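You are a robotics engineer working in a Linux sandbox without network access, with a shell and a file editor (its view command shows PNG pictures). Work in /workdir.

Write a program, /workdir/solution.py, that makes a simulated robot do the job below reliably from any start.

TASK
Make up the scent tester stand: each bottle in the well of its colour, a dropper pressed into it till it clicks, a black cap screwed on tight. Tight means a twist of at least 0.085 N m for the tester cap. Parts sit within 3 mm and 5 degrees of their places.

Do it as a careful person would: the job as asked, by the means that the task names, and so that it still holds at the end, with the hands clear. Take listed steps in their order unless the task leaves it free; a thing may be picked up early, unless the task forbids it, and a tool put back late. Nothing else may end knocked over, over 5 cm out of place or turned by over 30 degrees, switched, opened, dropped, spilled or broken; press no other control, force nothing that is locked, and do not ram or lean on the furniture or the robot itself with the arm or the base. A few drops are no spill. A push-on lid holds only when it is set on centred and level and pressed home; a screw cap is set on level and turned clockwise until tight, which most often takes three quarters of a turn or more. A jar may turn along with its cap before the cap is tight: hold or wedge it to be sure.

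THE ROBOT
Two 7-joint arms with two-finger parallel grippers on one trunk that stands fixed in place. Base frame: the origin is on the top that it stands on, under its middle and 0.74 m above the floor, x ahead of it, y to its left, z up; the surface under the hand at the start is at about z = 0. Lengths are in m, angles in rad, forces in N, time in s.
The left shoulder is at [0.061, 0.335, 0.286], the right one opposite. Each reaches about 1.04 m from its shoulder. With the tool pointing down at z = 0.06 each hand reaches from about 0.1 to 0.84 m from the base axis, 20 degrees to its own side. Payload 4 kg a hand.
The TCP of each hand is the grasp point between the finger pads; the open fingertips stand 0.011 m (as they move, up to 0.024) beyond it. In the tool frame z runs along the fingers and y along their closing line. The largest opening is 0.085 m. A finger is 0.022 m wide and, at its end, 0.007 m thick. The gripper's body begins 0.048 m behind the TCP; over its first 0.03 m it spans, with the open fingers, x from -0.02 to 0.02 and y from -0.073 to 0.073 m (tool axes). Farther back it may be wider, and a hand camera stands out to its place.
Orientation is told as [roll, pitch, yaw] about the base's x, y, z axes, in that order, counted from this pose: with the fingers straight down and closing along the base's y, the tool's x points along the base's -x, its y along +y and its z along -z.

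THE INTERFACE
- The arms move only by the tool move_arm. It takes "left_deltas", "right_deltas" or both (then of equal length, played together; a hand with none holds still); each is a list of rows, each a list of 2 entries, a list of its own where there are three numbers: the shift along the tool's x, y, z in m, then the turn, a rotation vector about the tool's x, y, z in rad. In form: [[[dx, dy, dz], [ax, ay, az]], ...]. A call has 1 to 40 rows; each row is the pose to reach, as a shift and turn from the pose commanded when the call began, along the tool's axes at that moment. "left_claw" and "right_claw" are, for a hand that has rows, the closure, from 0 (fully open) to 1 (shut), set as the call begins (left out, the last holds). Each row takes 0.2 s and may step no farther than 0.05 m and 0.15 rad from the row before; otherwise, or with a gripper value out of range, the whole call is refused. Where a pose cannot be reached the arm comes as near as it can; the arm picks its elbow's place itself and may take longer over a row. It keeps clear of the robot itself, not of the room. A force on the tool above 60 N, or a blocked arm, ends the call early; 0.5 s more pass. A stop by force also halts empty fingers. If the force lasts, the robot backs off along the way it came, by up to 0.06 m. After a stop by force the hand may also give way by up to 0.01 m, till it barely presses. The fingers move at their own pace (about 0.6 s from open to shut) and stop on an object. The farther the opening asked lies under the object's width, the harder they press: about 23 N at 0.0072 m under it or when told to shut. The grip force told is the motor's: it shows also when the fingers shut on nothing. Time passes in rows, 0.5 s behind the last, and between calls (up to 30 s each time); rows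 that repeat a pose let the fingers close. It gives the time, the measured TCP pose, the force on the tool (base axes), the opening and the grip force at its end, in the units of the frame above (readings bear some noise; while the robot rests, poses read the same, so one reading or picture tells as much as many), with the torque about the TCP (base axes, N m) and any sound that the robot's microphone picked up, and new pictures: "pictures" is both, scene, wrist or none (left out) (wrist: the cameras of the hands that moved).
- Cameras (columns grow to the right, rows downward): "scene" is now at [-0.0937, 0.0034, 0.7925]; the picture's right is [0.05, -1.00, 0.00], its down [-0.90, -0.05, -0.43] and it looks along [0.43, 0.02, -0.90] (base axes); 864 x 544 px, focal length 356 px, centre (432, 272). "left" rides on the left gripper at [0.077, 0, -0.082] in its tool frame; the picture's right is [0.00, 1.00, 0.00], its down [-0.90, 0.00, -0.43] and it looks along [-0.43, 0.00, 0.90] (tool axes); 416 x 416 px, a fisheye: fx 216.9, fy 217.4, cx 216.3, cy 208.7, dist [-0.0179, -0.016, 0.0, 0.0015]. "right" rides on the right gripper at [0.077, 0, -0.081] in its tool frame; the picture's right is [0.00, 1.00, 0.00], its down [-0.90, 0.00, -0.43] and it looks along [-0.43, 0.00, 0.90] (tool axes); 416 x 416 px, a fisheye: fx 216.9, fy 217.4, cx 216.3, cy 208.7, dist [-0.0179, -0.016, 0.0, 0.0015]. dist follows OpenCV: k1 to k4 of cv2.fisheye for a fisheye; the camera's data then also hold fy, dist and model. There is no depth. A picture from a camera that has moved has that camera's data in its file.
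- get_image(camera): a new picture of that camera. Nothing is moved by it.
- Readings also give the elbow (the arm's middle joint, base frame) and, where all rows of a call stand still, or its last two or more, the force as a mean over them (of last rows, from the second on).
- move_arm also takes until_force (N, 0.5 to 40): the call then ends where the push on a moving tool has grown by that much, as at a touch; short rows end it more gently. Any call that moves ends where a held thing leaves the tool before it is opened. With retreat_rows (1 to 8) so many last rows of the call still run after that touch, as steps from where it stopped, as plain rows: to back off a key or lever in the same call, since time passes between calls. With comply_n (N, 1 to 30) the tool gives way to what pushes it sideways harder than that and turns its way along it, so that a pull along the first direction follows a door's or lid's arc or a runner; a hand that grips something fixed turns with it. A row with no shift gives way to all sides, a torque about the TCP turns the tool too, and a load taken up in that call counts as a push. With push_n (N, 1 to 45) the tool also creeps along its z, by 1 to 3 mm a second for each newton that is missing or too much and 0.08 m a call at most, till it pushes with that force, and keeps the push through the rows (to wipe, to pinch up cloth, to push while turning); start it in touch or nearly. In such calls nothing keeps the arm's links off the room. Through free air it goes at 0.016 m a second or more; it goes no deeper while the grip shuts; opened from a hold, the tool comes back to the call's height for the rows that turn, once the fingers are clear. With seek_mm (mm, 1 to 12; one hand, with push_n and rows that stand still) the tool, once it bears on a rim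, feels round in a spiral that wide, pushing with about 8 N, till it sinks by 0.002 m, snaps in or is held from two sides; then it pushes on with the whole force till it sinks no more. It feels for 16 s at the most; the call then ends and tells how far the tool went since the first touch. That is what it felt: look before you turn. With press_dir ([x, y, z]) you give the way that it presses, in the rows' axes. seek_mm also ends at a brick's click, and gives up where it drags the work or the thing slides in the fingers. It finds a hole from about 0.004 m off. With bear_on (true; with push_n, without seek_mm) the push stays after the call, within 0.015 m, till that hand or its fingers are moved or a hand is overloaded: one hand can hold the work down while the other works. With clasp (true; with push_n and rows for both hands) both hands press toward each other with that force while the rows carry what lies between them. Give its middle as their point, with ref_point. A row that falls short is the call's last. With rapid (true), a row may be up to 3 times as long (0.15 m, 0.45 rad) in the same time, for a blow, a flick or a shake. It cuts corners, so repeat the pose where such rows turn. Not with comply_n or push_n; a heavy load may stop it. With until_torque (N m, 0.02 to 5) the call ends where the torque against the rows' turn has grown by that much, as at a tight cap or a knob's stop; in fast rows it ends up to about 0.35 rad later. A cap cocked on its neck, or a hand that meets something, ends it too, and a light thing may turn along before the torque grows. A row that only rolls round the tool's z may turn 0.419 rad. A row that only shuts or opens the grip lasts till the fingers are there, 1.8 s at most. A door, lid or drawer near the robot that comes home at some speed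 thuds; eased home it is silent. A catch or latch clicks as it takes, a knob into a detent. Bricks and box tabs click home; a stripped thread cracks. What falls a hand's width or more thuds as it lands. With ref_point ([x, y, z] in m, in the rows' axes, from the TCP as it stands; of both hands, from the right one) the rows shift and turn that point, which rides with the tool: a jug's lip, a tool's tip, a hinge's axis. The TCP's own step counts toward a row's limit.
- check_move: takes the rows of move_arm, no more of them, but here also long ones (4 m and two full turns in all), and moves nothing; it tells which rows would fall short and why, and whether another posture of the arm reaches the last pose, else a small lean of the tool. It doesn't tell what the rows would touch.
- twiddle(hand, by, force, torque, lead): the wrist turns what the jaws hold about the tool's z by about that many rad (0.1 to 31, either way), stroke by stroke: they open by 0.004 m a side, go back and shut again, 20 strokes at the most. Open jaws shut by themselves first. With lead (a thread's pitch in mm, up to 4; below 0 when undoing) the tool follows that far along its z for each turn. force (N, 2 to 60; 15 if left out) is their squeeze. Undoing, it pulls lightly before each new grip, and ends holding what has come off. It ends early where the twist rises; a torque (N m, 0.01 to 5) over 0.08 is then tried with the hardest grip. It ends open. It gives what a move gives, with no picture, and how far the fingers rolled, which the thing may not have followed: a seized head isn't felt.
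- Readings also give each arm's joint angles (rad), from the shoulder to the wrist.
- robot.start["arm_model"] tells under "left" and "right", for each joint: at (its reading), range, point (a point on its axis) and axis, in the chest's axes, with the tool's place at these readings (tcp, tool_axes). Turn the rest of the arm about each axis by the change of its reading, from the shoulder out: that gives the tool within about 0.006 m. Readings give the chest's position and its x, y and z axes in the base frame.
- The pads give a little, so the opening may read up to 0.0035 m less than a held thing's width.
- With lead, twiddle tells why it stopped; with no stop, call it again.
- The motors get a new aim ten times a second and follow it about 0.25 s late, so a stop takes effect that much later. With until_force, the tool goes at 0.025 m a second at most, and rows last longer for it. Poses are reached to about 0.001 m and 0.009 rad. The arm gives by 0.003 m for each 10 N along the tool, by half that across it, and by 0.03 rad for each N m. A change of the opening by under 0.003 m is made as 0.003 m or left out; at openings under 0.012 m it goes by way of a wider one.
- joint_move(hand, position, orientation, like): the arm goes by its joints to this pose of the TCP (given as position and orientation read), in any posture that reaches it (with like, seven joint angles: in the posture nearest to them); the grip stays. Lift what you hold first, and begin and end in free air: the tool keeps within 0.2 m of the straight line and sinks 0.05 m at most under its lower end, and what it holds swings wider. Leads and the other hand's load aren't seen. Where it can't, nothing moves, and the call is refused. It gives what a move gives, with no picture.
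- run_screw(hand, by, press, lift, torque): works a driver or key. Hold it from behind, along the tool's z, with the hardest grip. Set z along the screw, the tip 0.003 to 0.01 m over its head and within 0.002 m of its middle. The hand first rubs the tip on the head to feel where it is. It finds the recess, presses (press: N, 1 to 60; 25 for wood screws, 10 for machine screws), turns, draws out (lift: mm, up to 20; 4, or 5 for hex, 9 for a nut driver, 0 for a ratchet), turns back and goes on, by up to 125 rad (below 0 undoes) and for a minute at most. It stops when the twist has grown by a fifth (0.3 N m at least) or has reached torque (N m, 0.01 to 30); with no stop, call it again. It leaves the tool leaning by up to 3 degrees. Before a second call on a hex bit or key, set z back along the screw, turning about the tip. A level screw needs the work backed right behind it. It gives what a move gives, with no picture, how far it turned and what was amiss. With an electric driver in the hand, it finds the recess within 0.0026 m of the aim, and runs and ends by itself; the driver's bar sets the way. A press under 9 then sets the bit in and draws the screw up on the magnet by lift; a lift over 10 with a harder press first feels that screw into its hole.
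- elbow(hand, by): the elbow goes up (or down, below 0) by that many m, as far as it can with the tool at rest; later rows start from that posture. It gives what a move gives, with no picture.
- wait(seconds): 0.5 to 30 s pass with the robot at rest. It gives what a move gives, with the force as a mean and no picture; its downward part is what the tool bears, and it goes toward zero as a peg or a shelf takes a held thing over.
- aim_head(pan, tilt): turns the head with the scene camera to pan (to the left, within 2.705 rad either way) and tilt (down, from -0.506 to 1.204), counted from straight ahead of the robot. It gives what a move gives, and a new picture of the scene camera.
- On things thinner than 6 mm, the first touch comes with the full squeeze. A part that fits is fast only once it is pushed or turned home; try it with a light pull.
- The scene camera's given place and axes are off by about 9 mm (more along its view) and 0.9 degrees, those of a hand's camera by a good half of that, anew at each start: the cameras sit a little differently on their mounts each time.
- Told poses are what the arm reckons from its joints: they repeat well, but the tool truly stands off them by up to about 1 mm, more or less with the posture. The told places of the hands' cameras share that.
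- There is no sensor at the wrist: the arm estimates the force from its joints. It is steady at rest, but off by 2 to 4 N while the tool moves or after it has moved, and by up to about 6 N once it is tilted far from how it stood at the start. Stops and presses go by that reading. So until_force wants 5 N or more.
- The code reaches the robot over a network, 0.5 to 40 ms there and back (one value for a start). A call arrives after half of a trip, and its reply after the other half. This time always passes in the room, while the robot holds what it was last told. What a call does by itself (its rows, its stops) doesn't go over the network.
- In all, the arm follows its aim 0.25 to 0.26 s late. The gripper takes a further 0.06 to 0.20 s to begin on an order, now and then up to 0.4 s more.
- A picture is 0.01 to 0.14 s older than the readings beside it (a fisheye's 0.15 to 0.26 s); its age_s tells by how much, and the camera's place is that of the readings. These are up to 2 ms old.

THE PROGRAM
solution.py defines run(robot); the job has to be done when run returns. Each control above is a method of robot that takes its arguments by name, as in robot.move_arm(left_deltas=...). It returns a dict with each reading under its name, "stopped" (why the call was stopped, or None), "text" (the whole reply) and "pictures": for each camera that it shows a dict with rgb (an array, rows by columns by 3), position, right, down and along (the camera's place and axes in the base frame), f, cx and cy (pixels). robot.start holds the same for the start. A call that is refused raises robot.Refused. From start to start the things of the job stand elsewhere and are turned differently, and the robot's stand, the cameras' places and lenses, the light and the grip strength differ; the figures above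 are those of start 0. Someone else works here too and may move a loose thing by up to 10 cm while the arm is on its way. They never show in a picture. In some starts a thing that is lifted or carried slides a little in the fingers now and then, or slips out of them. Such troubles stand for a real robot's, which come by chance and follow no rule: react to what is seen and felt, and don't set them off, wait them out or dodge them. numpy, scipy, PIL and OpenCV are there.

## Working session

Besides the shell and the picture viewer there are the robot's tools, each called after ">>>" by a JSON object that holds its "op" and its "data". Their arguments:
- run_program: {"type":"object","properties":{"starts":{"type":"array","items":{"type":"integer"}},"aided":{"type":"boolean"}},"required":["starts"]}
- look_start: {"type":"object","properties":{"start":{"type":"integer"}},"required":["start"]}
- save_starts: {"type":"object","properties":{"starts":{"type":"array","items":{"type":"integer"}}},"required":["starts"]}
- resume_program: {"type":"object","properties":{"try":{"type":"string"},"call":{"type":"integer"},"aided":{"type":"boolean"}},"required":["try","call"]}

Start 0 reads:
t: 0.0
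left_position: [0.4384, 0.1389, 0.3523]
left_orientation: [0.0, -0.002, 0.002]
left_contact_force: [0.0, 0.0, 0.0]
left_torque: [0.0, 0.0, 0.0]
left_grip_width: 0.0851
left_grip_force: 0.1
left_joint angles: [0.157, 0.298, -0.433, 1.388, 0.124, 1.482, 2.557]
left_elbow: [0.1809, 0.3169, 0.6889]
right_position: [0.4137, -0.2008, 0.3326]
right_orientation: [0.0, 0.0, 0.002]
right_contact_force: [0.0, 0.0, 0.0]
right_torque: [0.0, 0.0, 0.0]
right_grip_width: 0.0851
right_grip_force: 0.0
right_joint angles: [-0.532, 0.387, -1.25, 1.573, 0.37, 1.45, 2.403]
right_elbow: [0.1869, -0.416, 0.6782]
chest position: [-0.0001, -0.0, 0.2859]
chest axes: [[1.0, 0.0004, 0.0], [-0.0004, 1.0, 0.0], [0.0, 0.0, 1.0]]
head pan, tilt: [0.052, 1.131]
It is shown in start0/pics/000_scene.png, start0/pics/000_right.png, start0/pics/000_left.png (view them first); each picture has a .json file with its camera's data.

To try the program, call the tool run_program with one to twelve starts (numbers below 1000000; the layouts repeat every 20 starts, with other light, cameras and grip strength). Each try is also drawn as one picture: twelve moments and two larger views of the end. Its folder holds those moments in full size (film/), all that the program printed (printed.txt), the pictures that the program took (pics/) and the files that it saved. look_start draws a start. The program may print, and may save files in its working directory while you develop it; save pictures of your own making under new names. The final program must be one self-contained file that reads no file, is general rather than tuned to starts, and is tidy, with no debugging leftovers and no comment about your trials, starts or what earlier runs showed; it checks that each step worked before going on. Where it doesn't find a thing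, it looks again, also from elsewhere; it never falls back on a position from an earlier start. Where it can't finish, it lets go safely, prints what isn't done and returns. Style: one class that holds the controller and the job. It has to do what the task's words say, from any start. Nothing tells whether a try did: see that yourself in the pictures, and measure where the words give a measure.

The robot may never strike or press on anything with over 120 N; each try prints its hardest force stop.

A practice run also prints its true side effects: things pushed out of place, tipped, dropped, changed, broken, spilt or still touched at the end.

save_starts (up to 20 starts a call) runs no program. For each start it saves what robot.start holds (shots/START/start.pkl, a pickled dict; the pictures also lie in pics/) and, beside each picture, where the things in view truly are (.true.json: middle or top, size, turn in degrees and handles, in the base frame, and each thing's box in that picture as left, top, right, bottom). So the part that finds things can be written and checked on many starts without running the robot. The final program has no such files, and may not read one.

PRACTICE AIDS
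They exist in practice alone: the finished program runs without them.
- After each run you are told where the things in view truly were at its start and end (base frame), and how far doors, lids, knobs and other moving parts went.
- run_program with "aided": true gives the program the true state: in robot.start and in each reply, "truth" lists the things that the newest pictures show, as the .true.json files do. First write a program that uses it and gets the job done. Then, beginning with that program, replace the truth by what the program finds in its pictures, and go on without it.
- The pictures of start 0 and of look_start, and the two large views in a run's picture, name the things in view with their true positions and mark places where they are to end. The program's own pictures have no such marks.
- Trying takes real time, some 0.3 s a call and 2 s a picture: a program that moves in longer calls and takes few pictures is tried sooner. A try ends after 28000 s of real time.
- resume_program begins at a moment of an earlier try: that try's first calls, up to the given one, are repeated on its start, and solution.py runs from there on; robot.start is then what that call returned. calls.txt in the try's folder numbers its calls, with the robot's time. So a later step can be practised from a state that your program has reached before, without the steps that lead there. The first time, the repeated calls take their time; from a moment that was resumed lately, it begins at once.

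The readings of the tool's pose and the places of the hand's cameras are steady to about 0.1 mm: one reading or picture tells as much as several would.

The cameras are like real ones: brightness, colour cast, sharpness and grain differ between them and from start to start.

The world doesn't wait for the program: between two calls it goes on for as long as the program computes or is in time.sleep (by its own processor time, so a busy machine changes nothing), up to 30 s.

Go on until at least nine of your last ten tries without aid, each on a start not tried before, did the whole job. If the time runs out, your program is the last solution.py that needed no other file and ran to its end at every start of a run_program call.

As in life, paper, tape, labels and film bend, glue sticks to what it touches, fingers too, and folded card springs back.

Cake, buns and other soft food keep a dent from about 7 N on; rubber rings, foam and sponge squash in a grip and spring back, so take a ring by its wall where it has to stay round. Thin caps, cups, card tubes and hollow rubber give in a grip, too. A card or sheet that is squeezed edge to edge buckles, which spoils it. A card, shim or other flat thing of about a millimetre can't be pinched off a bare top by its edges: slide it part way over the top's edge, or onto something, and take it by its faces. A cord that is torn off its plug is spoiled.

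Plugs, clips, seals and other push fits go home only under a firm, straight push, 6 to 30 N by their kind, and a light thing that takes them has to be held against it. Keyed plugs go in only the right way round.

```bash
cd /workdir; ls -laR . | head -60; cat start0/pics/*.json; nproc; free -g; python3 -c "import cv2, scipy, numpy; print(cv2.__version__, scipy.__version__, numpy.__version__)"; pip list 2>/dev/null
```

```text
.:
total 16
drwxr-xr-x  4 agent agent 4096 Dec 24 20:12 .
drwxr-xr-x 22 root  root  4096 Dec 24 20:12 ..
drwxr-xr-x  2 agent agent 4096 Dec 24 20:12 pics
drwxr-xr-x  3 agent agent 4096 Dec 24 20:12 start0

./pics:
total 8
drwxr-xr-x 2 agent agent 4096 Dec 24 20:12 .
drwxr-xr-x 4 agent agent 4096 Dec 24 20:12 ..

./start0:
total 12
drwxr-xr-x 3 agent agent 4096 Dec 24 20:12 .
drwxr-xr-x 4 agent agent 4096 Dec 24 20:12 ..
drwxr-xr-x 2 agent agent 4096 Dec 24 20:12 pics

./start0/pics:
total 1168
drwxr-xr-x 2 agent agent   4096 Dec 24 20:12 .
drwxr-xr-x 3 agent agent   4096 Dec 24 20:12 ..
-rw-r--r-- 1 agent agent    267 Jan  1  1970 000_left.json
-rw-r--r-- 1 agent agent 257703 Jan  1  1970 000_left.png
-rw-r--r-- 1 agent agent    270 Jan  1  1970 000_right.json
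-rw-r--r-- 1 agent agent 278910 Jan  1  1970 000_right.png
-rw-r--r-- 1 agent agent    199 Jan  1  1970 000_scene.json
-rw-r--r-- 1 agent agent 634153 Jan  1  1970 000_scene.png
{"position": [0.3617, 0.1385, 0.4338], "right": [-0.001, 1.0, -0.0005], "down": [0.902, 0.0012, 0.4316], "along": [0.4316, -0.0001, -0.902], "f": 216.9, "cx": 216.3, "cy": 208.7, "fy": 217.4, "dist": [-0.0179, -0.016, 0.0, 0.0015], "model": "fisheye", "age_s": 0.229}{"position": [0.3369, -0.2012, 0.4137], "right": [-0.0011, 1.0, -0.0003], "down": [0.9023, 0.0011, 0.4311], "along": [0.4311, 0.0002, -0.9023], "f": 216.9, "cx": 216.3, "cy": 208.7, "fy": 217.4, "dist": [-0.0179, -0.016, 0.0, 0.0015], "model": "fisheye", "age_s": 0.202}{"position": [-0.0937, 0.0034, 0.7925], "right": [0.0524, -0.9986, 0.0], "down": [-0.9033, -0.0474, -0.4265], "along": [0.4259, 0.0224, -0.9045], "f": 356.3, "cx": 432.0, "cy": 272.0, "age_s": 0.038}2
               total        used        free      shared  buff/cache   available
Mem:               3           0           3           0           0           3
Swap:              0           0           0
4.12.0 1.16.1 2.3.5
```

View /workdir/start0/pics/000_scene.png

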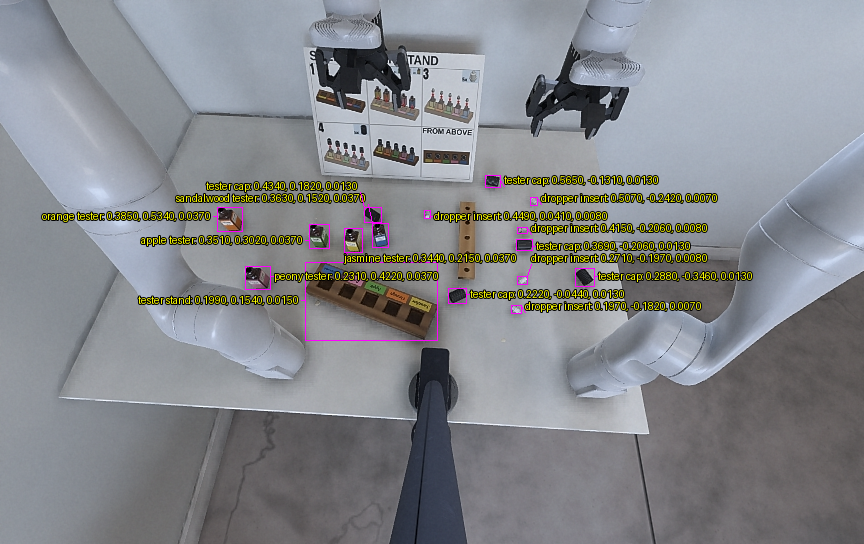

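View /workdir/start0/pics/000_right.png

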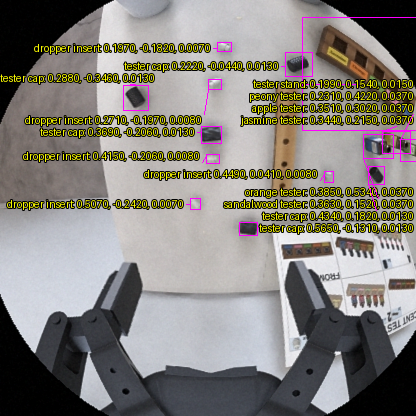

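View /workdir/start0/pics/000_left.png

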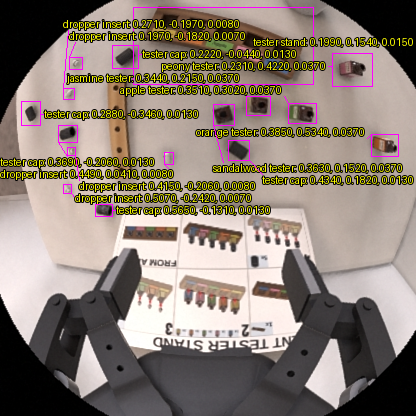

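>>> {"op": "save_starts", "data": {"starts": [0,1,2,3,4,5,6,7,8,9,10,11,12,13,14,15,16,17,18,19]}}

```text
shots/0: start.pkl, pics/000_scene.true.json, pics/000_right.true.json, pics/000_left.true.json
shots/1: start.pkl, pics/000_scene.true.json, pics/000_right.true.json, pics/000_left.true.json
shots/2: start.pkl, pics/000_scene.true.json, pics/000_right.true.json, pics/000_left.true.json
shots/3: start.pkl, pics/000_scene.true.json, pics/000_right.true.json, pics/000_left.true.json
shots/4: start.pkl, pics/000_scene.true.json, pics/000_right.true.json, pics/000_left.true.json
shots/5: start.pkl, pics/000_scene.true.json, pics/000_right.true.json, pics/000_left.true.json
shots/6: start.pkl, pics/000_scene.true.json, pics/000_right.true.json, pics/000_left.true.json
shots/7: start.pkl, pics/000_scene.true.json, pics/000_right.true.json, pics/000_left.true.json
shots/8: start.pkl, pics/000_scene.true.json, pics/000_right.true.json, pics/000_left.true.json
shots/9: start.pkl, pics/000_scene.true.json, pics/000_right.true.json, pics/000_left.true.json
shots/10: start.pkl, pics/000_scene.true.json, pics/000_right.true.json, pics/000_left.true.json
shots/11: start.pkl, pics/000_scene.true.json, pics/000_right.true.json, pics/000_left.true.json
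shots/12: start.pkl, pics/000_scene.true.json, pics/000_right.true.json, pics/000_left.true.json
shots/13: start.pkl, pics/000_scene.true.json, pics/000_right.true.json, pics/000_left.true.json
shots/14: start.pkl, pics/000_scene.true.json, pics/000_right.true.json, pics/000_left.true.json
shots/15: start.pkl, pics/000_scene.true.json, pics/000_right.true.json, pics/000_left.true.json
shots/16: start.pkl, pics/000_scene.true.json, pics/000_right.true.json, pics/000_left.true.json
shots/17: start.pkl, pics/000_scene.true.json, pics/000_right.true.json, pics/000_left.true.json
shots/18: start.pkl, pics/000_scene.true.json, pics/000_right.true.json, pics/000_left.true.json
shots/19: start.pkl, pics/000_scene.true.json, pics/000_right.true.json, pics/000_left.true.json
```

>>> {"op": "look_start", "data": {"start": 1}}

```text
t: 0.0
left_position: [0.3759, -0.0099, 0.3517]
left_orientation: [0.0, 0.0, 0.0]
left_contact_force: [0.0, 0.0, 0.0]
left_torque: [0.0, 0.0, 0.0]
left_grip_width: 0.0853
left_grip_force: 0.1
left_joint angles: [0.592, 0.389, -0.36, 1.253, 0.134, 1.52, 2.208]
left_elbow: [0.1939, 0.2471, 0.6759]
right_position: [0.4521, -0.6297, 0.2737]
right_orientation: [0.0, 0.0, 0.0]
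right_contact_force: [0.0, 0.0, 0.0]
right_torque: [0.0, 0.0, 0.0]
right_grip_width: 0.0853
right_grip_force: 0.0
right_joint angles: [-0.384, 0.48, 0.438, 1.37, -0.202, 1.335, -2.314]
right_elbow: [0.2399, -0.4089, 0.6581]
chest position: [-0.0002, 0.0001, 0.2858]
chest axes: [[1.0, 0.0, 0.0], [0.0, 1.0, 0.0], [0.0, 0.0, 1.0]]
head pan, tilt: [-0.093, 1.126]
pictures: runs/002_start1/pics/000_scene.png, runs/002_start1/pics/000_right.png, runs/002_start1/pics/000_left.png
```

```bash
cd /workdir; ls -R shots/0 runs; cat shots/0/pics/000_scene.true.json; python3 -c "
import pickle
d=pickle.load(open('shots/0/start.pkl','rb'))
for k,v in d.items():
    if k=='pictures':
        for c,p in v.items(): print(c,{a:(b.shape if a=='rgb' else b) for a,b in p.items()})
    else: print(k, repr(v))
"
```

```text
runs:
002_start1

runs/002_start1:
pics

runs/002_start1/pics:
000_left.json
000_left.png
000_right.json
000_right.png
000_scene.json
000_scene.png

shots/0:
pics
start.pkl

shots/0/pics:
000_left.json
000_left.png
000_left.true.json
000_right.json
000_right.png
000_right.true.json
000_scene.json
000_scene.png
000_scene.true.json
{"time_s": 0.0, "things": [{"name": "tester stand", "centre": [0.199, 0.154, 0.015], "size": [0.296, 0.08, 0.03], "yaw": 72.0, "tilt": 0, "foot_top_z": [0.0, 0.03], "box": [305, 262, 437, 340]}, {"name": "jasmine tester", "centre": [0.344, 0.215, 0.037], "size": [0.03, 0.03, 0.074], "yaw": 87.0, "tilt": 0, "foot_top_z": [0.0, 0.074], "box": [344, 228, 362, 252]}, {"name": "orange tester", "centre": [0.385, 0.534, 0.037], "size": [0.03, 0.03, 0.074], "yaw": -83.0, "tilt": 0, "foot_top_z": [0.0, 0.074], "box": [217, 207, 242, 231]}, {"name": "apple tester", "centre": [0.351, 0.302, 0.037], "size": [0.03, 0.03, 0.074], "yaw": 179.0, "tilt": 0, "foot_top_z":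 [0.0, 0.074], "box": [309, 224, 329, 248]}, {"name": "peony tester", "centre": [0.231, 0.422, 0.037], "size": [0.03, 0.03, 0.074], "yaw": 94.0, "tilt": 0, "foot_top_z": [0.0, 0.074], "box": [245, 266, 270, 289]}, {"name": "sandalwood tester", "centre": [0.363, 0.152, 0.037], "size": [0.03, 0.03, 0.074], "yaw": 107.0, "tilt": 0, "foot_top_z": [0.0, 0.074], "box": [372, 223, 388, 247]}, {"name": "dropper insert", "centre": [0.197, -0.182, 0.007], "size": [0.017, 0.017, 0.024], "yaw": -173.0, "tilt": 102, "foot_top_z": [-0.005, 0.02], "box": [511, 305, 521, 313]}, {"name": "tester cap", "centre": [0.369, -0.206, 0.013], "size": [0.026, 0.026, 0.035], "yaw": 95.0, "tilt": 90, "foot_top_z": [0.0, 0.026], "box": [516, 239, 532, 250]}, {"name": "dropper insert", "centre": [0.449, 0.041, 0.008], "size": [0.017, 0.017, 0.024], "yaw": 9.0, "tilt": 103, "foot_top_z": [-0.003, 0.019], "box": [424, 210, 430, 218]}, {"name": "tester cap", "centre": [0.222, -0.044, 0.013], "size": [0.026, 0.026, 0.035], "yaw": 119.0, "tilt": 90, "foot_top_z": [0.0, 0.026], "box": [448, 288, 466, 303]}, {"name": "dropper insert", "centre": [0.415, -0.206, 0.008], "size": [0.017, 0.017, 0.024], "yaw": -78.0, "tilt": 103, "foot_top_z": [-0.003, 0.019], "box": [517, 227, 527, 233]}, {"name": "tester cap", "centre": [0.434, 0.182, 0.013], "size": [0.026, 0.026, 0.035], "yaw": 57.0, "tilt": 90, "foot_top_z": [0.0, 0.026], "box": [364, 207, 381, 222]}, {"name": "dropper insert", "centre": [0.507, -0.242, 0.007], "size": [0.017, 0.017, 0.024], "yaw": -85.0, "tilt": 102, "foot_top_z": [-0.005, 0.02], "box": [530, 197, 537, 205]}, {"name": "tester cap", "centre": [0.288, -0.346, 0.013], "size": [0.026, 0.026, 0.035], "yaw": -150.0, "tilt": 90, "foot_top_z": [0.0, 0.026], "box": [575, 268, 594, 286]}, {"name": "dropper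 insert", "centre": [0.271, -0.197, 0.008], "size": [0.017, 0.017, 0.024], "yaw": 128.0, "tilt": 103, "foot_top_z": [-0.003, 0.019], "box": [517, 276, 527, 284]}, {"name": "tester cap", "centre": [0.565, -0.131, 0.013], "size": [0.026, 0.026, 0.035], "yaw": 80.0, "tilt": 90, "foot_top_z": [0.0, 0.026], "box": [485, 175, 500, 187]}]}stopped None
text 't: 0.0\nleft_position: [0.4384, 0.1389, 0.3523]\nleft_orientation: [0.0, -0.002, 0.002]\nleft_contact_force: [0.0, 0.0, 0.0]\nleft_torque: [0.0, 0.0, 0.0]\nleft_grip_width: 0.0851\nleft_grip_force: 0.1\nleft_joint angles: [0.157, 0.298, -0.433, 1.388, 0.124, 1.482, 2.557]\nleft_elbow: [0.1809, 0.3169, 0.6889]\nright_position: [0.4137, -0.2008, 0.3326]\nright_orientation: [0.0, 0.0, 0.002]\nright_contact_force: [0.0, 0.0, 0.0]\nright_torque: [0.0, 0.0, 0.0]\nright_grip_width: 0.0851\nright_grip_force: 0.0\nright_joint angles: [-0.532, 0.387, -1.25, 1.573, 0.37, 1.45, 2.403]\nright_elbow: [0.1869, -0.416, 0.6782]\nchest position: [-0.0001, -0.0, 0.2859]\nchest axes: [[1.0, 0.0004, 0.0], [-0.0004, 1.0, 0.0], [0.0, 0.0, 1.0]]\nhead pan, tilt: [0.052, 1.131]'
t 0.0
left_position [0.4384, 0.1389, 0.3523]
left_orientation [0.0, -0.002, 0.002]
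left_contact_force [0.0, 0.0, 0.0]
left_torque [0.0, 0.0, 0.0]
left_grip_width 0.0851
left_grip_force 0.1
left_joint angles [0.157, 0.298, -0.433, 1.388, 0.124, 1.482, 2.557]
left_elbow [0.1809, 0.3169, 0.6889]
right_position [0.4137, -0.2008, 0.3326]
right_orientation [0.0, 0.0, 0.002]
right_contact_force [0.0, 0.0, 0.0]
right_torque [0.0, 0.0, 0.0]
right_grip_width 0.0851
right_grip_force 0.0
right_joint angles [-0.532, 0.387, -1.25, 1.573, 0.37, 1.45, 2.403]
right_elbow [0.1869, -0.416, 0.6782]
chest position [-0.0001, -0.0, 0.2859]
chest axes [[1.0, 0.0004, 0.0], [-0.0004, 1.0, 0.0], [0.0, 0.0, 1.0]]
head pan, tilt [0.052, 1.131]
scene {'position': array([-0.0937,  0.0034,  0.7925]), 'right': array([ 0.0524, -0.9986,  0.    ]), 'down': array([-0.9033, -0.0474, -0.4265]), 'along': array([ 0.4259,  0.0224, -0.9045]), 'f': 356.3, 'cx': 432.0, 'cy': 272.0, 'age_s': 0.038, 'rgb': (544, 864, 3)}
right {'position': array([ 0.3369, -0.2012,  0.4137]), 'right': array([-1.1e-03,  1.0e+00, -3.0e-04]), 'down': array([0.9023, 0.0011, 0.4311]), 'along': array([ 4.311e-01,  2.000e-04, -9.023e-01]), 'f': 216.9, 'cx': 216.3, 'cy': 208.7, 'fy': 217.4, 'dist': array([-0.0179, -0.016 ,  0.    ,  0.0015]), 'model': 'fisheye', 'age_s': 0.202, 'rgb': (416, 416, 3)}
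left {'position': array([0.3617, 0.1385, 0.4338]), 'right': array([-1.e-03,  1.e+00, -5.e-04]), 'down': array([0.902 , 0.0012, 0.4316]), 'along': array([ 4.316e-01, -1.000e-04, -9.020e-01]), 'f': 216.9, 'cx': 216.3, 'cy': 208.7, 'fy': 217.4, 'dist': array([-0.0179, -0.016 ,  0.    ,  0.0015]), 'model': 'fisheye', 'age_s': 0.229, 'rgb': (416, 416, 3)}
arm_model {'left': {'at': [0.15725, 0.29863, -0.43249, 1.38736, 0.12479, 1.48144, 2.55673], 'range': [[-3.05433, 3.05433], [-2.19911, 2.19911], [-3.05433, 3.05433], [0.03491, 2.53073], [-3.05433, 3.05433], [-2.04204, 2.04204], [-3.05433, 3.05433]], 'point': [[0.06, 0.33, -0.1283], [0.0608, 0.3353, 0.0], [0.123, 0.3319, 0.2011], [0.1807, 0.3169, 0.403], [0.3504, 0.1971, 0.3854], [0.4384, 0.1388, 0.376], [0.4385, 0.1387, 0.2086]], 'axis': [[0.0, 0.0, -1.0], [0.1567, 0.9877, 0.0], [0.2905, -0.0461, 0.9558], [0.5379, 0.834, -0.1233], [0.8311, -0.5491, -0.0882], [0.5513, 0.8343, 0.0006], [0.0012, 0.0, -1.0]], 'slides': [False, False, False, False, False, False, False], 'tcp': [0.4387, 0.1387, 0.0665], 'tool_axes': [[-1.0, -0.0009, -0.0012], [-0.0009, 1.0, 0.0], [0.0012, 0.0, -1.0]]}, 'right': {'at': [-0.53302, 0.38711, -1.25, 1.57219, 0.36914, 1.44985, 2.40279], 'range': [[-3.05433, 3.05433], [-2.19911, 2.19911], [-3.05433, 3.05433], [0.03491, 2.53073], [-3.05433, 3.05433], [-2.04204, 2.04204], [-3.05433, 3.05433]], 'point': [[0.06, -0.33, -0.1283], [0.0573, -0.3346, 0.0], [0.1224, -0.3805, 0.1949], [0.187, -0.4162, 0.392], [0.3361, -0.2722, 0.3692], [0.4136, -0.2012, 0.3564], [0.4135, -0.201, 0.189]], 'axis': [[0.0, 0.0, 1.0], [0.5081, 0.8613, 0.0], [-0.3251, 0.1918, -0.926], [-0.5966, 0.7181, 0.3582], [-0.7333, -0.6692, 0.1203], [-0.6741, 0.7386, 0.0], [-0.0003, -0.0002, 1.0]], 'slides': [False, False, False, False, False, False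, False], 'tcp': [0.4136, -0.201, 0.0469], 'tool_axes': [[-1.0, -0.0009, -0.0003], [-0.0009, 1.0, 0.0002], [0.0003, 0.0002, -1.0]]}}
```

View /workdir/runs/002_start1/pics/000_scene.png

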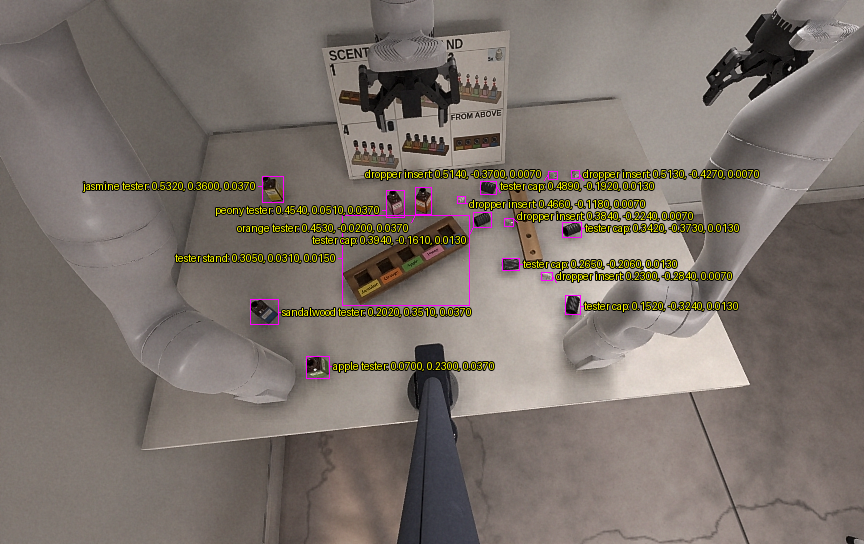

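```bash
cd /workdir; python3 -c "
import json,pickle
for s in range(20):
    T={}
    d=pickle.load(open(f'shots/{s}/start.pkl','rb'))
    print('start',s,d['left_position'],d['right_position'],d['head pan, tilt'],d['pictures']['scene']['position'],d['pictures']['scene']['f'],d['chest position'])
    for c in ['scene','left','right']:
        for t in json.load(open(f'shots/{s}/pics/000_{c}.true.json'))['things']:
            T[(t['name'],tuple(t['centre']))]=t
    print('  ',' | '.join(f\"{k[0][:8]} {k[1][0]:.2f},{k[1][1]:.2f} y{t['yaw']:.0f} t{t['tilt']}\" for k,t in sorted(T.items())), len(T))
"
python3 -c "
import cv2,numpy as np
for k in range(4):
    ims=[cv2.imread(f'/workdir/shots/{s}/pics/000_scene.png')[30:450,60:800] for s in range(k*5,k*5+5)]
    ims.append(ims[0]*0)
    cv2.imwrite(f'/tmp/m{k}.png',np.vstack([np.hstack(ims[i:i+2]) for i in (0,2,4)]))
"
```

```text
start 0 [0.4384, 0.1389, 0.3523] [0.4137, -0.2008, 0.3326] [0.052, 1.131] [-0.0937  0.0034  0.7925] 356.3 [-0.0001, -0.0, 0.2859]
   apple te 0.35,0.30 y179 t0 | dropper  0.20,-0.18 y-173 t102 | dropper  0.27,-0.20 y128 t103 | dropper  0.41,-0.21 y-78 t103 | dropper  0.45,0.04 y9 t103 | dropper  0.51,-0.24 y-85 t102 | jasmine  0.34,0.21 y87 t0 | orange t 0.39,0.53 y-83 t0 | peony te 0.23,0.42 y94 t0 | sandalwo 0.36,0.15 y107 t0 | tester c 0.22,-0.04 y119 t90 | tester c 0.29,-0.35 y-150 t90 | tester c 0.37,-0.21 y95 t90 | tester c 0.43,0.18 y57 t90 | tester c 0.56,-0.13 y80 t90 | tester s 0.20,0.15 y72 t0 16
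start 1 [0.3759, -0.0099, 0.3517] [0.4521, -0.6297, 0.2737] [-0.093, 1.126] [-0.0935 -0.0062  0.7928] 362.3 [-0.0002, 0.0001, 0.2858]
   apple te 0.07,0.23 y-173 t0 | dropper  0.23,-0.28 y107 t102 | dropper  0.38,-0.22 y-20 t102 | dropper  0.47,-0.12 y-100 t102 | dropper  0.51,-0.43 y-45 t102 | dropper  0.51,-0.37 y-88 t102 | jasmine  0.53,0.36 y3 t0 | orange t 0.45,-0.02 y59 t0 | peony te 0.45,0.05 y25 t0 | sandalwo 0.20,0.35 y-134 t0 | tester c 0.15,-0.32 y154 t90 | tester c 0.27,-0.21 y-91 t90 | tester c 0.34,-0.37 y107 t90 | tester c 0.39,-0.16 y111 t90 | tester c 0.49,-0.19 y59 t90 | tester s 0.30,0.03 y-64 t0 16
start 2 [0.4488, 0.0987, 0.3089] [0.4149, -0.1988, 0.3422] [0.183, 1.201] [-0.1004  0.0111  0.7881] 425.8 [0.0002, 0.0, 0.286]
   apple te 0.15,0.27 y38 t0 | dropper  0.20,-0.39 y154 t102 | dropper  0.24,-0.33 y-54 t102 | dropper  0.51,-0.23 y2 t102 | dropper  0.53,0.03 y-68 t102 | dropper  0.57,-0.24 y45 t102 | jasmine  0.48,0.10 y-108 t0 | orange t 0.45,0.16 y-118 t0 | peony te 0.40,0.48 y118 t0 | sandalwo 0.45,0.30 y-117 t0 | tester c 0.33,-0.24 y87 t90 | tester c 0.41,-0.04 y75 t90 | tester c 0.45,-0.28 y-141 t90 | tester c 0.48,-0.06 y57 t90 | tester c 0.58,-0.33 y-78 t90 | tester s 0.26,0.08 y55 t0 16
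start 3 [0.4459, 0.1136, 0.2959] [0.4936, -0.2272, 0.317] [0.367, 1.201] [-0.1035  0.0216  0.7881] 329.6 [-0.0002, -0.0001, 0.2857]
   apple te 0.49,0.25 y21 t0 | dropper  0.28,-0.33 y8 t102 | dropper  0.32,-0.09 y100 t102 | dropper  0.34,-0.39 y-162 t102 | dropper  0.48,0.18 y20 t102 | dropper  0.51,0.10 y-74 t102 | jasmine  0.49,0.37 y132 t0 | orange t 0.31,0.28 y162 t0 | peony te 0.24,0.29 y-151 t0 | sandalwo 0.22,0.50 y-107 t0 | tester c 0.21,-0.21 y32 t90 | tester c 0.37,-0.25 y70 t90 | tester c 0.41,-0.35 y168 t90 | tester c 0.51,-0.00 y-10 t90 | tester c 0.55,-0.25 y-176 t90 | tester s 0.28,0.05 y36 t0 16
start 4 [0.4325, 0.1566, 0.2797] [0.41, -0.2091, 0.3409] [-0.017, 1.082] [-0.0898 -0.0012  0.7958] 349.7 [0.0001, -0.0001, 0.2857]
   apple te 0.20,0.13 y-75 t0 | dropper  0.25,0.07 y138 t102 | dropper  0.28,-0.08 y-108 t102 | dropper  0.28,-0.24 y-86 t102 | dropper  0.31,-0.32 y-107 t102 | dropper  0.34,0.08 y27 t102 | jasmine  0.32,0.24 y-116 t0 | orange t 0.52,0.45 y-18 t0 | peony te 0.40,0.49 y146 t0 | sandalwo 0.30,0.35 y17 t0 | tester c 0.15,-0.30 y7 t90 | tester c 0.20,-0.36 y107 t90 | tester c 0.38,-0.32 y-95 t90 | tester c 0.40,0.01 y92 t90 | tester c 0.46,-0.06 y17 t90 | tester s 0.44,0.22 y-90 t0 16
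start 5 [0.4167, 0.1946, 0.354] [0.4281, -0.1672, 0.3327] [0.339, 1.101] [-0.0952  0.0228  0.7944] 389.5 [0.0, -0.0003, 0.2861]
   apple te 0.24,0.25 y-156 t0 | dropper  0.09,-0.03 y-148 t102 | dropper  0.22,-0.12 y-131 t102 | dropper  0.26,-0.05 y25 t102 | dropper  0.34,-0.25 y-23 t102 | dropper  0.42,-0.00 y-38 t102 | jasmine  0.15,0.64 y-29 t0 | orange t 0.23,0.45 y107 t0 | peony te 0.35,0.44 y-71 t0 | sandalwo 0.47,0.52 y-134 t0 | tester c 0.19,0.00 y-62 t90 | tester c 0.25,-0.23 y-97 t90 | tester c 0.30,0.00 y-161 t90 | tester c 0.48,-0.01 y125 t90 | tester c 0.53,-0.26 y-70 t90 | tester s 0.30,0.14 y-13 t0 16
start 6 [0.5418, -0.039, 0.3146] [0.4701, -0.4316, 0.3545] [-0.236, 1.052] [-0.0893 -0.017   0.7979] 323.3 [0.0001, 0.0, 0.2858]
   apple te 0.13,0.20 y73 t0 | dropper  0.23,0.03 y-180 t102 | dropper  0.32,-0.17 y124 t102 | dropper  0.33,-0.36 y-126 t102 | dropper  0.38,-0.37 y105 t102 | dropper  0.50,0.06 y55 t102 | jasmine  0.47,0.20 y144 t0 | orange t 0.30,-0.02 y-73 t0 | peony te 0.30,0.32 y128 t0 | sandalwo 0.35,0.16 y44 t0 | tester c 0.17,-0.37 y177 t90 | tester c 0.19,-0.04 y161 t90 | tester c 0.21,-0.22 y8 t90 | tester c 0.25,-0.39 y-176 t90 | tester c 0.27,-0.55 y-138 t90 | tester s 0.41,-0.04 y-85 t0 16
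start 7 [0.4538, 0.2996, 0.3239] [0.4537, -0.0741, 0.3273] [0.379, 0.955] [-0.0859  0.0295  0.8054] 349.8 [0.0002, -0.0, 0.2858]
   apple te 0.28,0.09 y118 t0 | dropper  0.27,-0.12 y-131 t102 | dropper  0.34,0.19 y116 t102 | dropper  0.38,0.27 y63 t102 | dropper  0.41,0.10 y-171 t102 | dropper  0.43,0.00 y-32 t102 | jasmine  0.32,0.32 y90 t0 | orange t 0.45,0.37 y97 t0 | peony te 0.39,0.49 y-166 t0 | sandalwo 0.38,0.57 y78 t0 | tester c 0.19,-0.14 y-12 t90 | tester c 0.23,-0.21 y-44 t90 | tester c 0.35,0.07 y100 t90 | tester c 0.35,0.01 y40 t90 | tester c 0.37,-0.22 y97 t90 | tester s 0.17,0.15 y-93 t0 16
start 8 [0.543, 0.0198, 0.3394] [0.4351, -0.3254, 0.2844] [0.016, 1.201] [-0.0995  0.0009  0.788 ] 399.9 [0.0001, 0.0002, 0.2857]
   apple te 0.36,0.37 y103 t0 | dropper  0.07,-0.16 y-139 t103 | dropper  0.20,-0.17 y-110 t102 | dropper  0.27,-0.30 y-140 t102 | dropper  0.27,0.11 y2 t102 | dropper  0.50,-0.26 y-156 t102 | jasmine  0.19,0.46 y-33 t0 | orange t 0.22,0.29 y-115 t0 | peony te 0.40,0.24 y8 t0 | sandalwo 0.48,0.30 y-25 t0 | tester c 0.18,-0.12 y-170 t90 | tester c 0.26,-0.39 y163 t90 | tester c 0.36,-0.18 y-71 t90 | tester c 0.43,-0.22 y16 t90 | tester c 0.45,0.10 y87 t90 | tester s 0.30,0.00 y179 t0 16
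start 9 [0.4199, 0.1867, 0.3152] [0.4808, -0.2531, 0.3244] [0.229, 1.126] [-0.0949  0.0151  0.7928] 375.0 [-0.0, 0.0001, 0.286]
   apple te 0.30,-0.03 y64 t0 | dropper  0.26,0.03 y-103 t102 | dropper  0.30,-0.34 y-28 t102 | dropper  0.39,-0.23 y-70 t102 | dropper  0.40,-0.28 y-149 t102 | dropper  0.44,-0.31 y153 t102 | jasmine  0.20,0.41 y-104 t0 | orange t 0.27,0.12 y-171 t0 | peony te 0.45,0.14 y-97 t0 | sandalwo 0.31,0.47 y152 t0 | tester c 0.18,-0.02 y89 t90 | tester c 0.19,-0.07 y68 t90 | tester c 0.20,-0.32 y-144 t90 | tester c 0.42,-0.08 y56 t90 | tester c 0.53,-0.20 y81 t90 | tester s 0.49,0.35 y-92 t0 16
start 10 [0.4531, 0.0804, 0.3234] [0.4524, -0.3017, 0.2983] [0.077, 1.201] [-0.0996  0.0046  0.7881] 355.7 [-0.0, -0.0001, 0.2856]
   apple te 0.28,0.31 y-144 t0 | dropper  0.11,-0.12 y-3 t102 | dropper  0.18,-0.24 y-112 t102 | dropper  0.28,-0.36 y-99 t102 | dropper  0.42,-0.29 y64 t102 | dropper  0.44,-0.34 y-137 t102 | jasmine  0.11,0.05 y132 t0 | orange t 0.48,0.32 y-135 t0 | peony te 0.24,0.40 y102 t0 | sandalwo 0.34,0.46 y52 t0 | tester c 0.05,-0.12 y47 t90 | tester c 0.35,-0.11 y-57 t90 | tester c 0.36,-0.26 y178 t90 | tester c 0.49,-0.21 y-11 t90 | tester c 0.50,-0.26 y-6 t90 | tester s 0.30,0.07 y45 t0 16
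start 11 [0.4125, 0.2035, 0.3082] [0.4517, -0.0878, 0.2767] [0.208, 1.18] [-0.099   0.0129  0.7893] 400.0 [-0.0001, 0.0, 0.2858]
   apple te 0.34,0.28 y14 t0 | dropper  0.19,-0.18 y-40 t102 | dropper  0.22,-0.08 y79 t102 | dropper  0.31,0.02 y-7 t102 | dropper  0.34,-0.38 y-73 t102 | dropper  0.41,-0.24 y-98 t102 | jasmine  0.37,0.42 y-120 t0 | orange t 0.27,0.29 y-69 t0 | peony te 0.54,0.35 y169 t0 | sandalwo 0.15,0.49 y-179 t0 | tester c 0.20,-0.22 y94 t90 | tester c 0.25,0.03 y-159 t90 | tester c 0.43,-0.07 y133 t90 | tester c 0.46,-0.00 y177 t90 | tester c 0.50,-0.09 y3 t90 | tester s 0.29,0.13 y-173 t0 16
start 12 [0.4854, 0.2444, 0.2812] [0.4455, -0.1134, 0.2876] [0.038, 1.126] [-0.0932  0.0026  0.7928] 353.6 [0.0001, 0.0001, 0.286]
   apple te 0.28,0.46 y-28 t0 | dropper  0.31,0.02 y-151 t102 | dropper  0.31,-0.39 y-128 t102 | dropper  0.35,0.06 y-90 t102 | dropper  0.49,-0.39 y-89 t102 | dropper  0.51,-0.05 y-89 t102 | jasmine  0.25,0.16 y-44 t0 | orange t 0.35,0.36 y142 t0 | peony te 0.25,0.24 y84 t0 | sandalwo 0.41,0.47 y-166 t0 | tester c 0.07,-0.10 y147 t90 | tester c 0.16,-0.29 y2 t90 | tester c 0.24,-0.00 y140 t90 | tester c 0.28,-0.09 y-87 t90 | tester c 0.54,-0.20 y164 t90 | tester s 0.47,0.24 y-99 t0 16
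start 13 [0.4232, 0.1798, 0.3153] [0.4733, -0.2668, 0.29] [-0.042, 1.201] [-0.0995 -0.0025  0.7881] 344.2 [0.0001, -0.0001, 0.2858]
   apple te 0.19,0.31 y-33 t0 | dropper  0.26,-0.24 y26 t102 | dropper  0.34,-0.28 y-94 t102 | dropper  0.39,-0.12 y-35 t102 | dropper  0.41,-0.24 y25 t102 | dropper  0.51,-0.10 y-166 t103 | jasmine  0.43,0.30 y-38 t0 | orange t 0.40,0.36 y-1 t0 | peony te 0.33,0.31 y111 t0 | sandalwo 0.22,0.43 y-27 t0 | tester c 0.28,-0.00 y-152 t90 | tester c 0.35,-0.06 y113 t90 | tester c 0.40,-0.30 y23 t90 | tester c 0.44,-0.02 y83 t90 | tester c 0.48,-0.25 y-80 t90 | tester s 0.28,0.16 y18 t0 16
start 14 [0.4635, 0.2829, 0.2608] [0.4409, -0.1289, 0.2867] [0.168, 1.107] [-0.0921  0.0114  0.793 ] 408.2 [0.0001, -0.0001, 0.2859]
   apple te 0.45,0.55 y-162 t0 | dropper  0.15,-0.23 y-178 t102 | dropper  0.16,-0.07 y-164 t102 | dropper  0.19,0.19 y37 t102 | dropper  0.41,0.01 y-72 t102 | dropper  0.44,-0.22 y-50 t102 | jasmine  0.55,0.46 y-128 t0 | orange t 0.52,0.30 y7 t0 | peony te 0.47,0.42 y16 t0 | sandalwo 0.13,0.48 y-162 t0 | tester c 0.17,-0.16 y113 t90 | tester c 0.18,0.00 y-18 t90 | tester c 0.23,-0.12 y1 t90 | tester c 0.30,-0.15 y-49 t90 | tester c 0.36,-0.28 y12 t90 | tester s 0.36,0.21 y51 t0 16
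start 15 [0.3661, 0.0859, 0.3283] [0.4914, -0.3667, 0.3058] [0.374, 1.03] [-0.0909  0.0271  0.7995] 423.7 [0.0, -0.0002, 0.2859]
   apple te 0.31,-0.07 y-171 t0 | dropper  0.17,-0.21 y-94 t102 | dropper  0.21,-0.12 y-3 t102 | dropper  0.26,-0.23 y163 t102 | dropper  0.40,-0.09 y100 t102 | dropper  0.58,-0.27 y-111 t102 | jasmine  0.15,0.33 y121 t0 | orange t 0.30,0.43 y79 t0 | peony te 0.52,0.34 y168 t0 | sandalwo 0.45,0.30 y114 t0 | tester c 0.28,-0.28 y109 t90 | tester c 0.30,0.02 y100 t90 | tester c 0.39,0.05 y-154 t90 | tester c 0.45,-0.26 y21 t90 | tester c 0.47,-0.05 y-147 t90 | tester s 0.26,0.23 y-178 t0 16
start 16 [0.4075, 0.2123, 0.3215] [0.4887, -0.2379, 0.2567] [0.119, 1.073] [-0.0895  0.0084  0.7963] 417.0 [0.0001, -0.0001, 0.2855]
   apple te 0.48,0.38 y-7 t0 | dropper  0.24,-0.11 y-56 t102 | dropper  0.25,-0.41 y70 t103 | dropper  0.42,-0.09 y175 t102 | dropper  0.45,0.02 y7 t103 | dropper  0.51,-0.03 y108 t102 | jasmine  0.43,0.37 y164 t0 | orange t 0.37,0.37 y-54 t0 | peony te 0.20,0.46 y-49 t0 | sandalwo 0.22,0.36 y19 t0 | tester c 0.18,-0.28 y59 t90 | tester c 0.29,-0.02 y-47 t90 | tester c 0.34,0.08 y-92 t90 | tester c 0.36,-0.30 y92 t90 | tester c 0.41,-0.03 y-126 t90 | tester s 0.29,0.23 y-179 t0 16
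start 17 [0.4319, 0.1578, 0.3199] [0.433, -0.1552, 0.3374] [0.007, 1.065] [-8.830e-02  6.000e-04  7.971e-01] 344.7 [-0.0, 0.0, 0.2857]
   apple te 0.41,0.26 y-138 t0 | dropper  0.19,-0.10 y-80 t102 | dropper  0.19,0.01 y159 t102 | dropper  0.42,0.20 y-100 t102 | dropper  0.42,0.11 y87 t102 | dropper  0.48,0.05 y148 t102 | jasmine  0.40,0.40 y-32 t0 | orange t 0.20,0.07 y70 t0 | peony te 0.31,0.34 y151 t0 | sandalwo 0.19,0.13 y-111 t0 | tester c 0.16,-0.32 y-86 t90 | tester c 0.42,-0.27 y25 t90 | tester c 0.44,-0.10 y-113 t90 | tester c 0.47,-0.41 y158 t90 | tester c 0.52,-0.11 y133 t90 | tester s 0.33,0.06 y-90 t0 16
start 18 [0.4502, 0.093, 0.2829] [0.4731, -0.2673, 0.2688] [-0.136, 1.075] [-0.0898 -0.0096  0.7962] 362.0 [0.0001, -0.0, 0.286]
   apple te 0.33,0.25 y24 t0 | dropper  0.20,-0.13 y159 t102 | dropper  0.21,-0.18 y84 t102 | dropper  0.36,-0.32 y-54 t102 | dropper  0.42,0.00 y-95 t103 | dropper  0.49,-0.14 y42 t102 | jasmine  0.50,-0.05 y82 t0 | orange t 0.19,-0.00 y-165 t0 | peony te 0.46,0.19 y-29 t0 | sandalwo 0.18,0.22 y94 t0 | tester c 0.10,-0.05 y59 t90 | tester c 0.14,-0.29 y3 t90 | tester c 0.22,-0.34 y-125 t90 | tester c 0.41,-0.14 y165 t90 | tester c 0.60,-0.41 y-2 t90 | tester s 0.33,0.02 y-87 t0 16
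start 19 [0.4511, -0.0876, 0.2951] [0.401, -0.4431, 0.2913] [-0.056, 1.155] [-0.0958 -0.0036  0.7908] 328.0 [0.0001, -0.0001, 0.2858]
   apple te 0.21,0.07 y139 t0 | dropper  0.14,0.08 y155 t102 | dropper  0.30,-0.27 y-45 t102 | dropper  0.37,-0.33 y-96 t102 | dropper  0.38,-0.23 y-92 t102 | dropper  0.46,-0.26 y38 t102 | jasmine  0.25,0.48 y29 t0 | orange t 0.39,0.11 y176 t0 | peony te 0.24,0.23 y127 t0 | sandalwo 0.28,0.11 y-173 t0 | tester c 0.04,-0.19 y88 t90 | tester c 0.19,0.13 y-139 t90 | tester c 0.20,-0.29 y-75 t90 | tester c 0.28,0.06 y-100 t90 | tester c 0.43,-0.20 y55 t90 | tester s 0.26,-0.04 y176 t0 16
```

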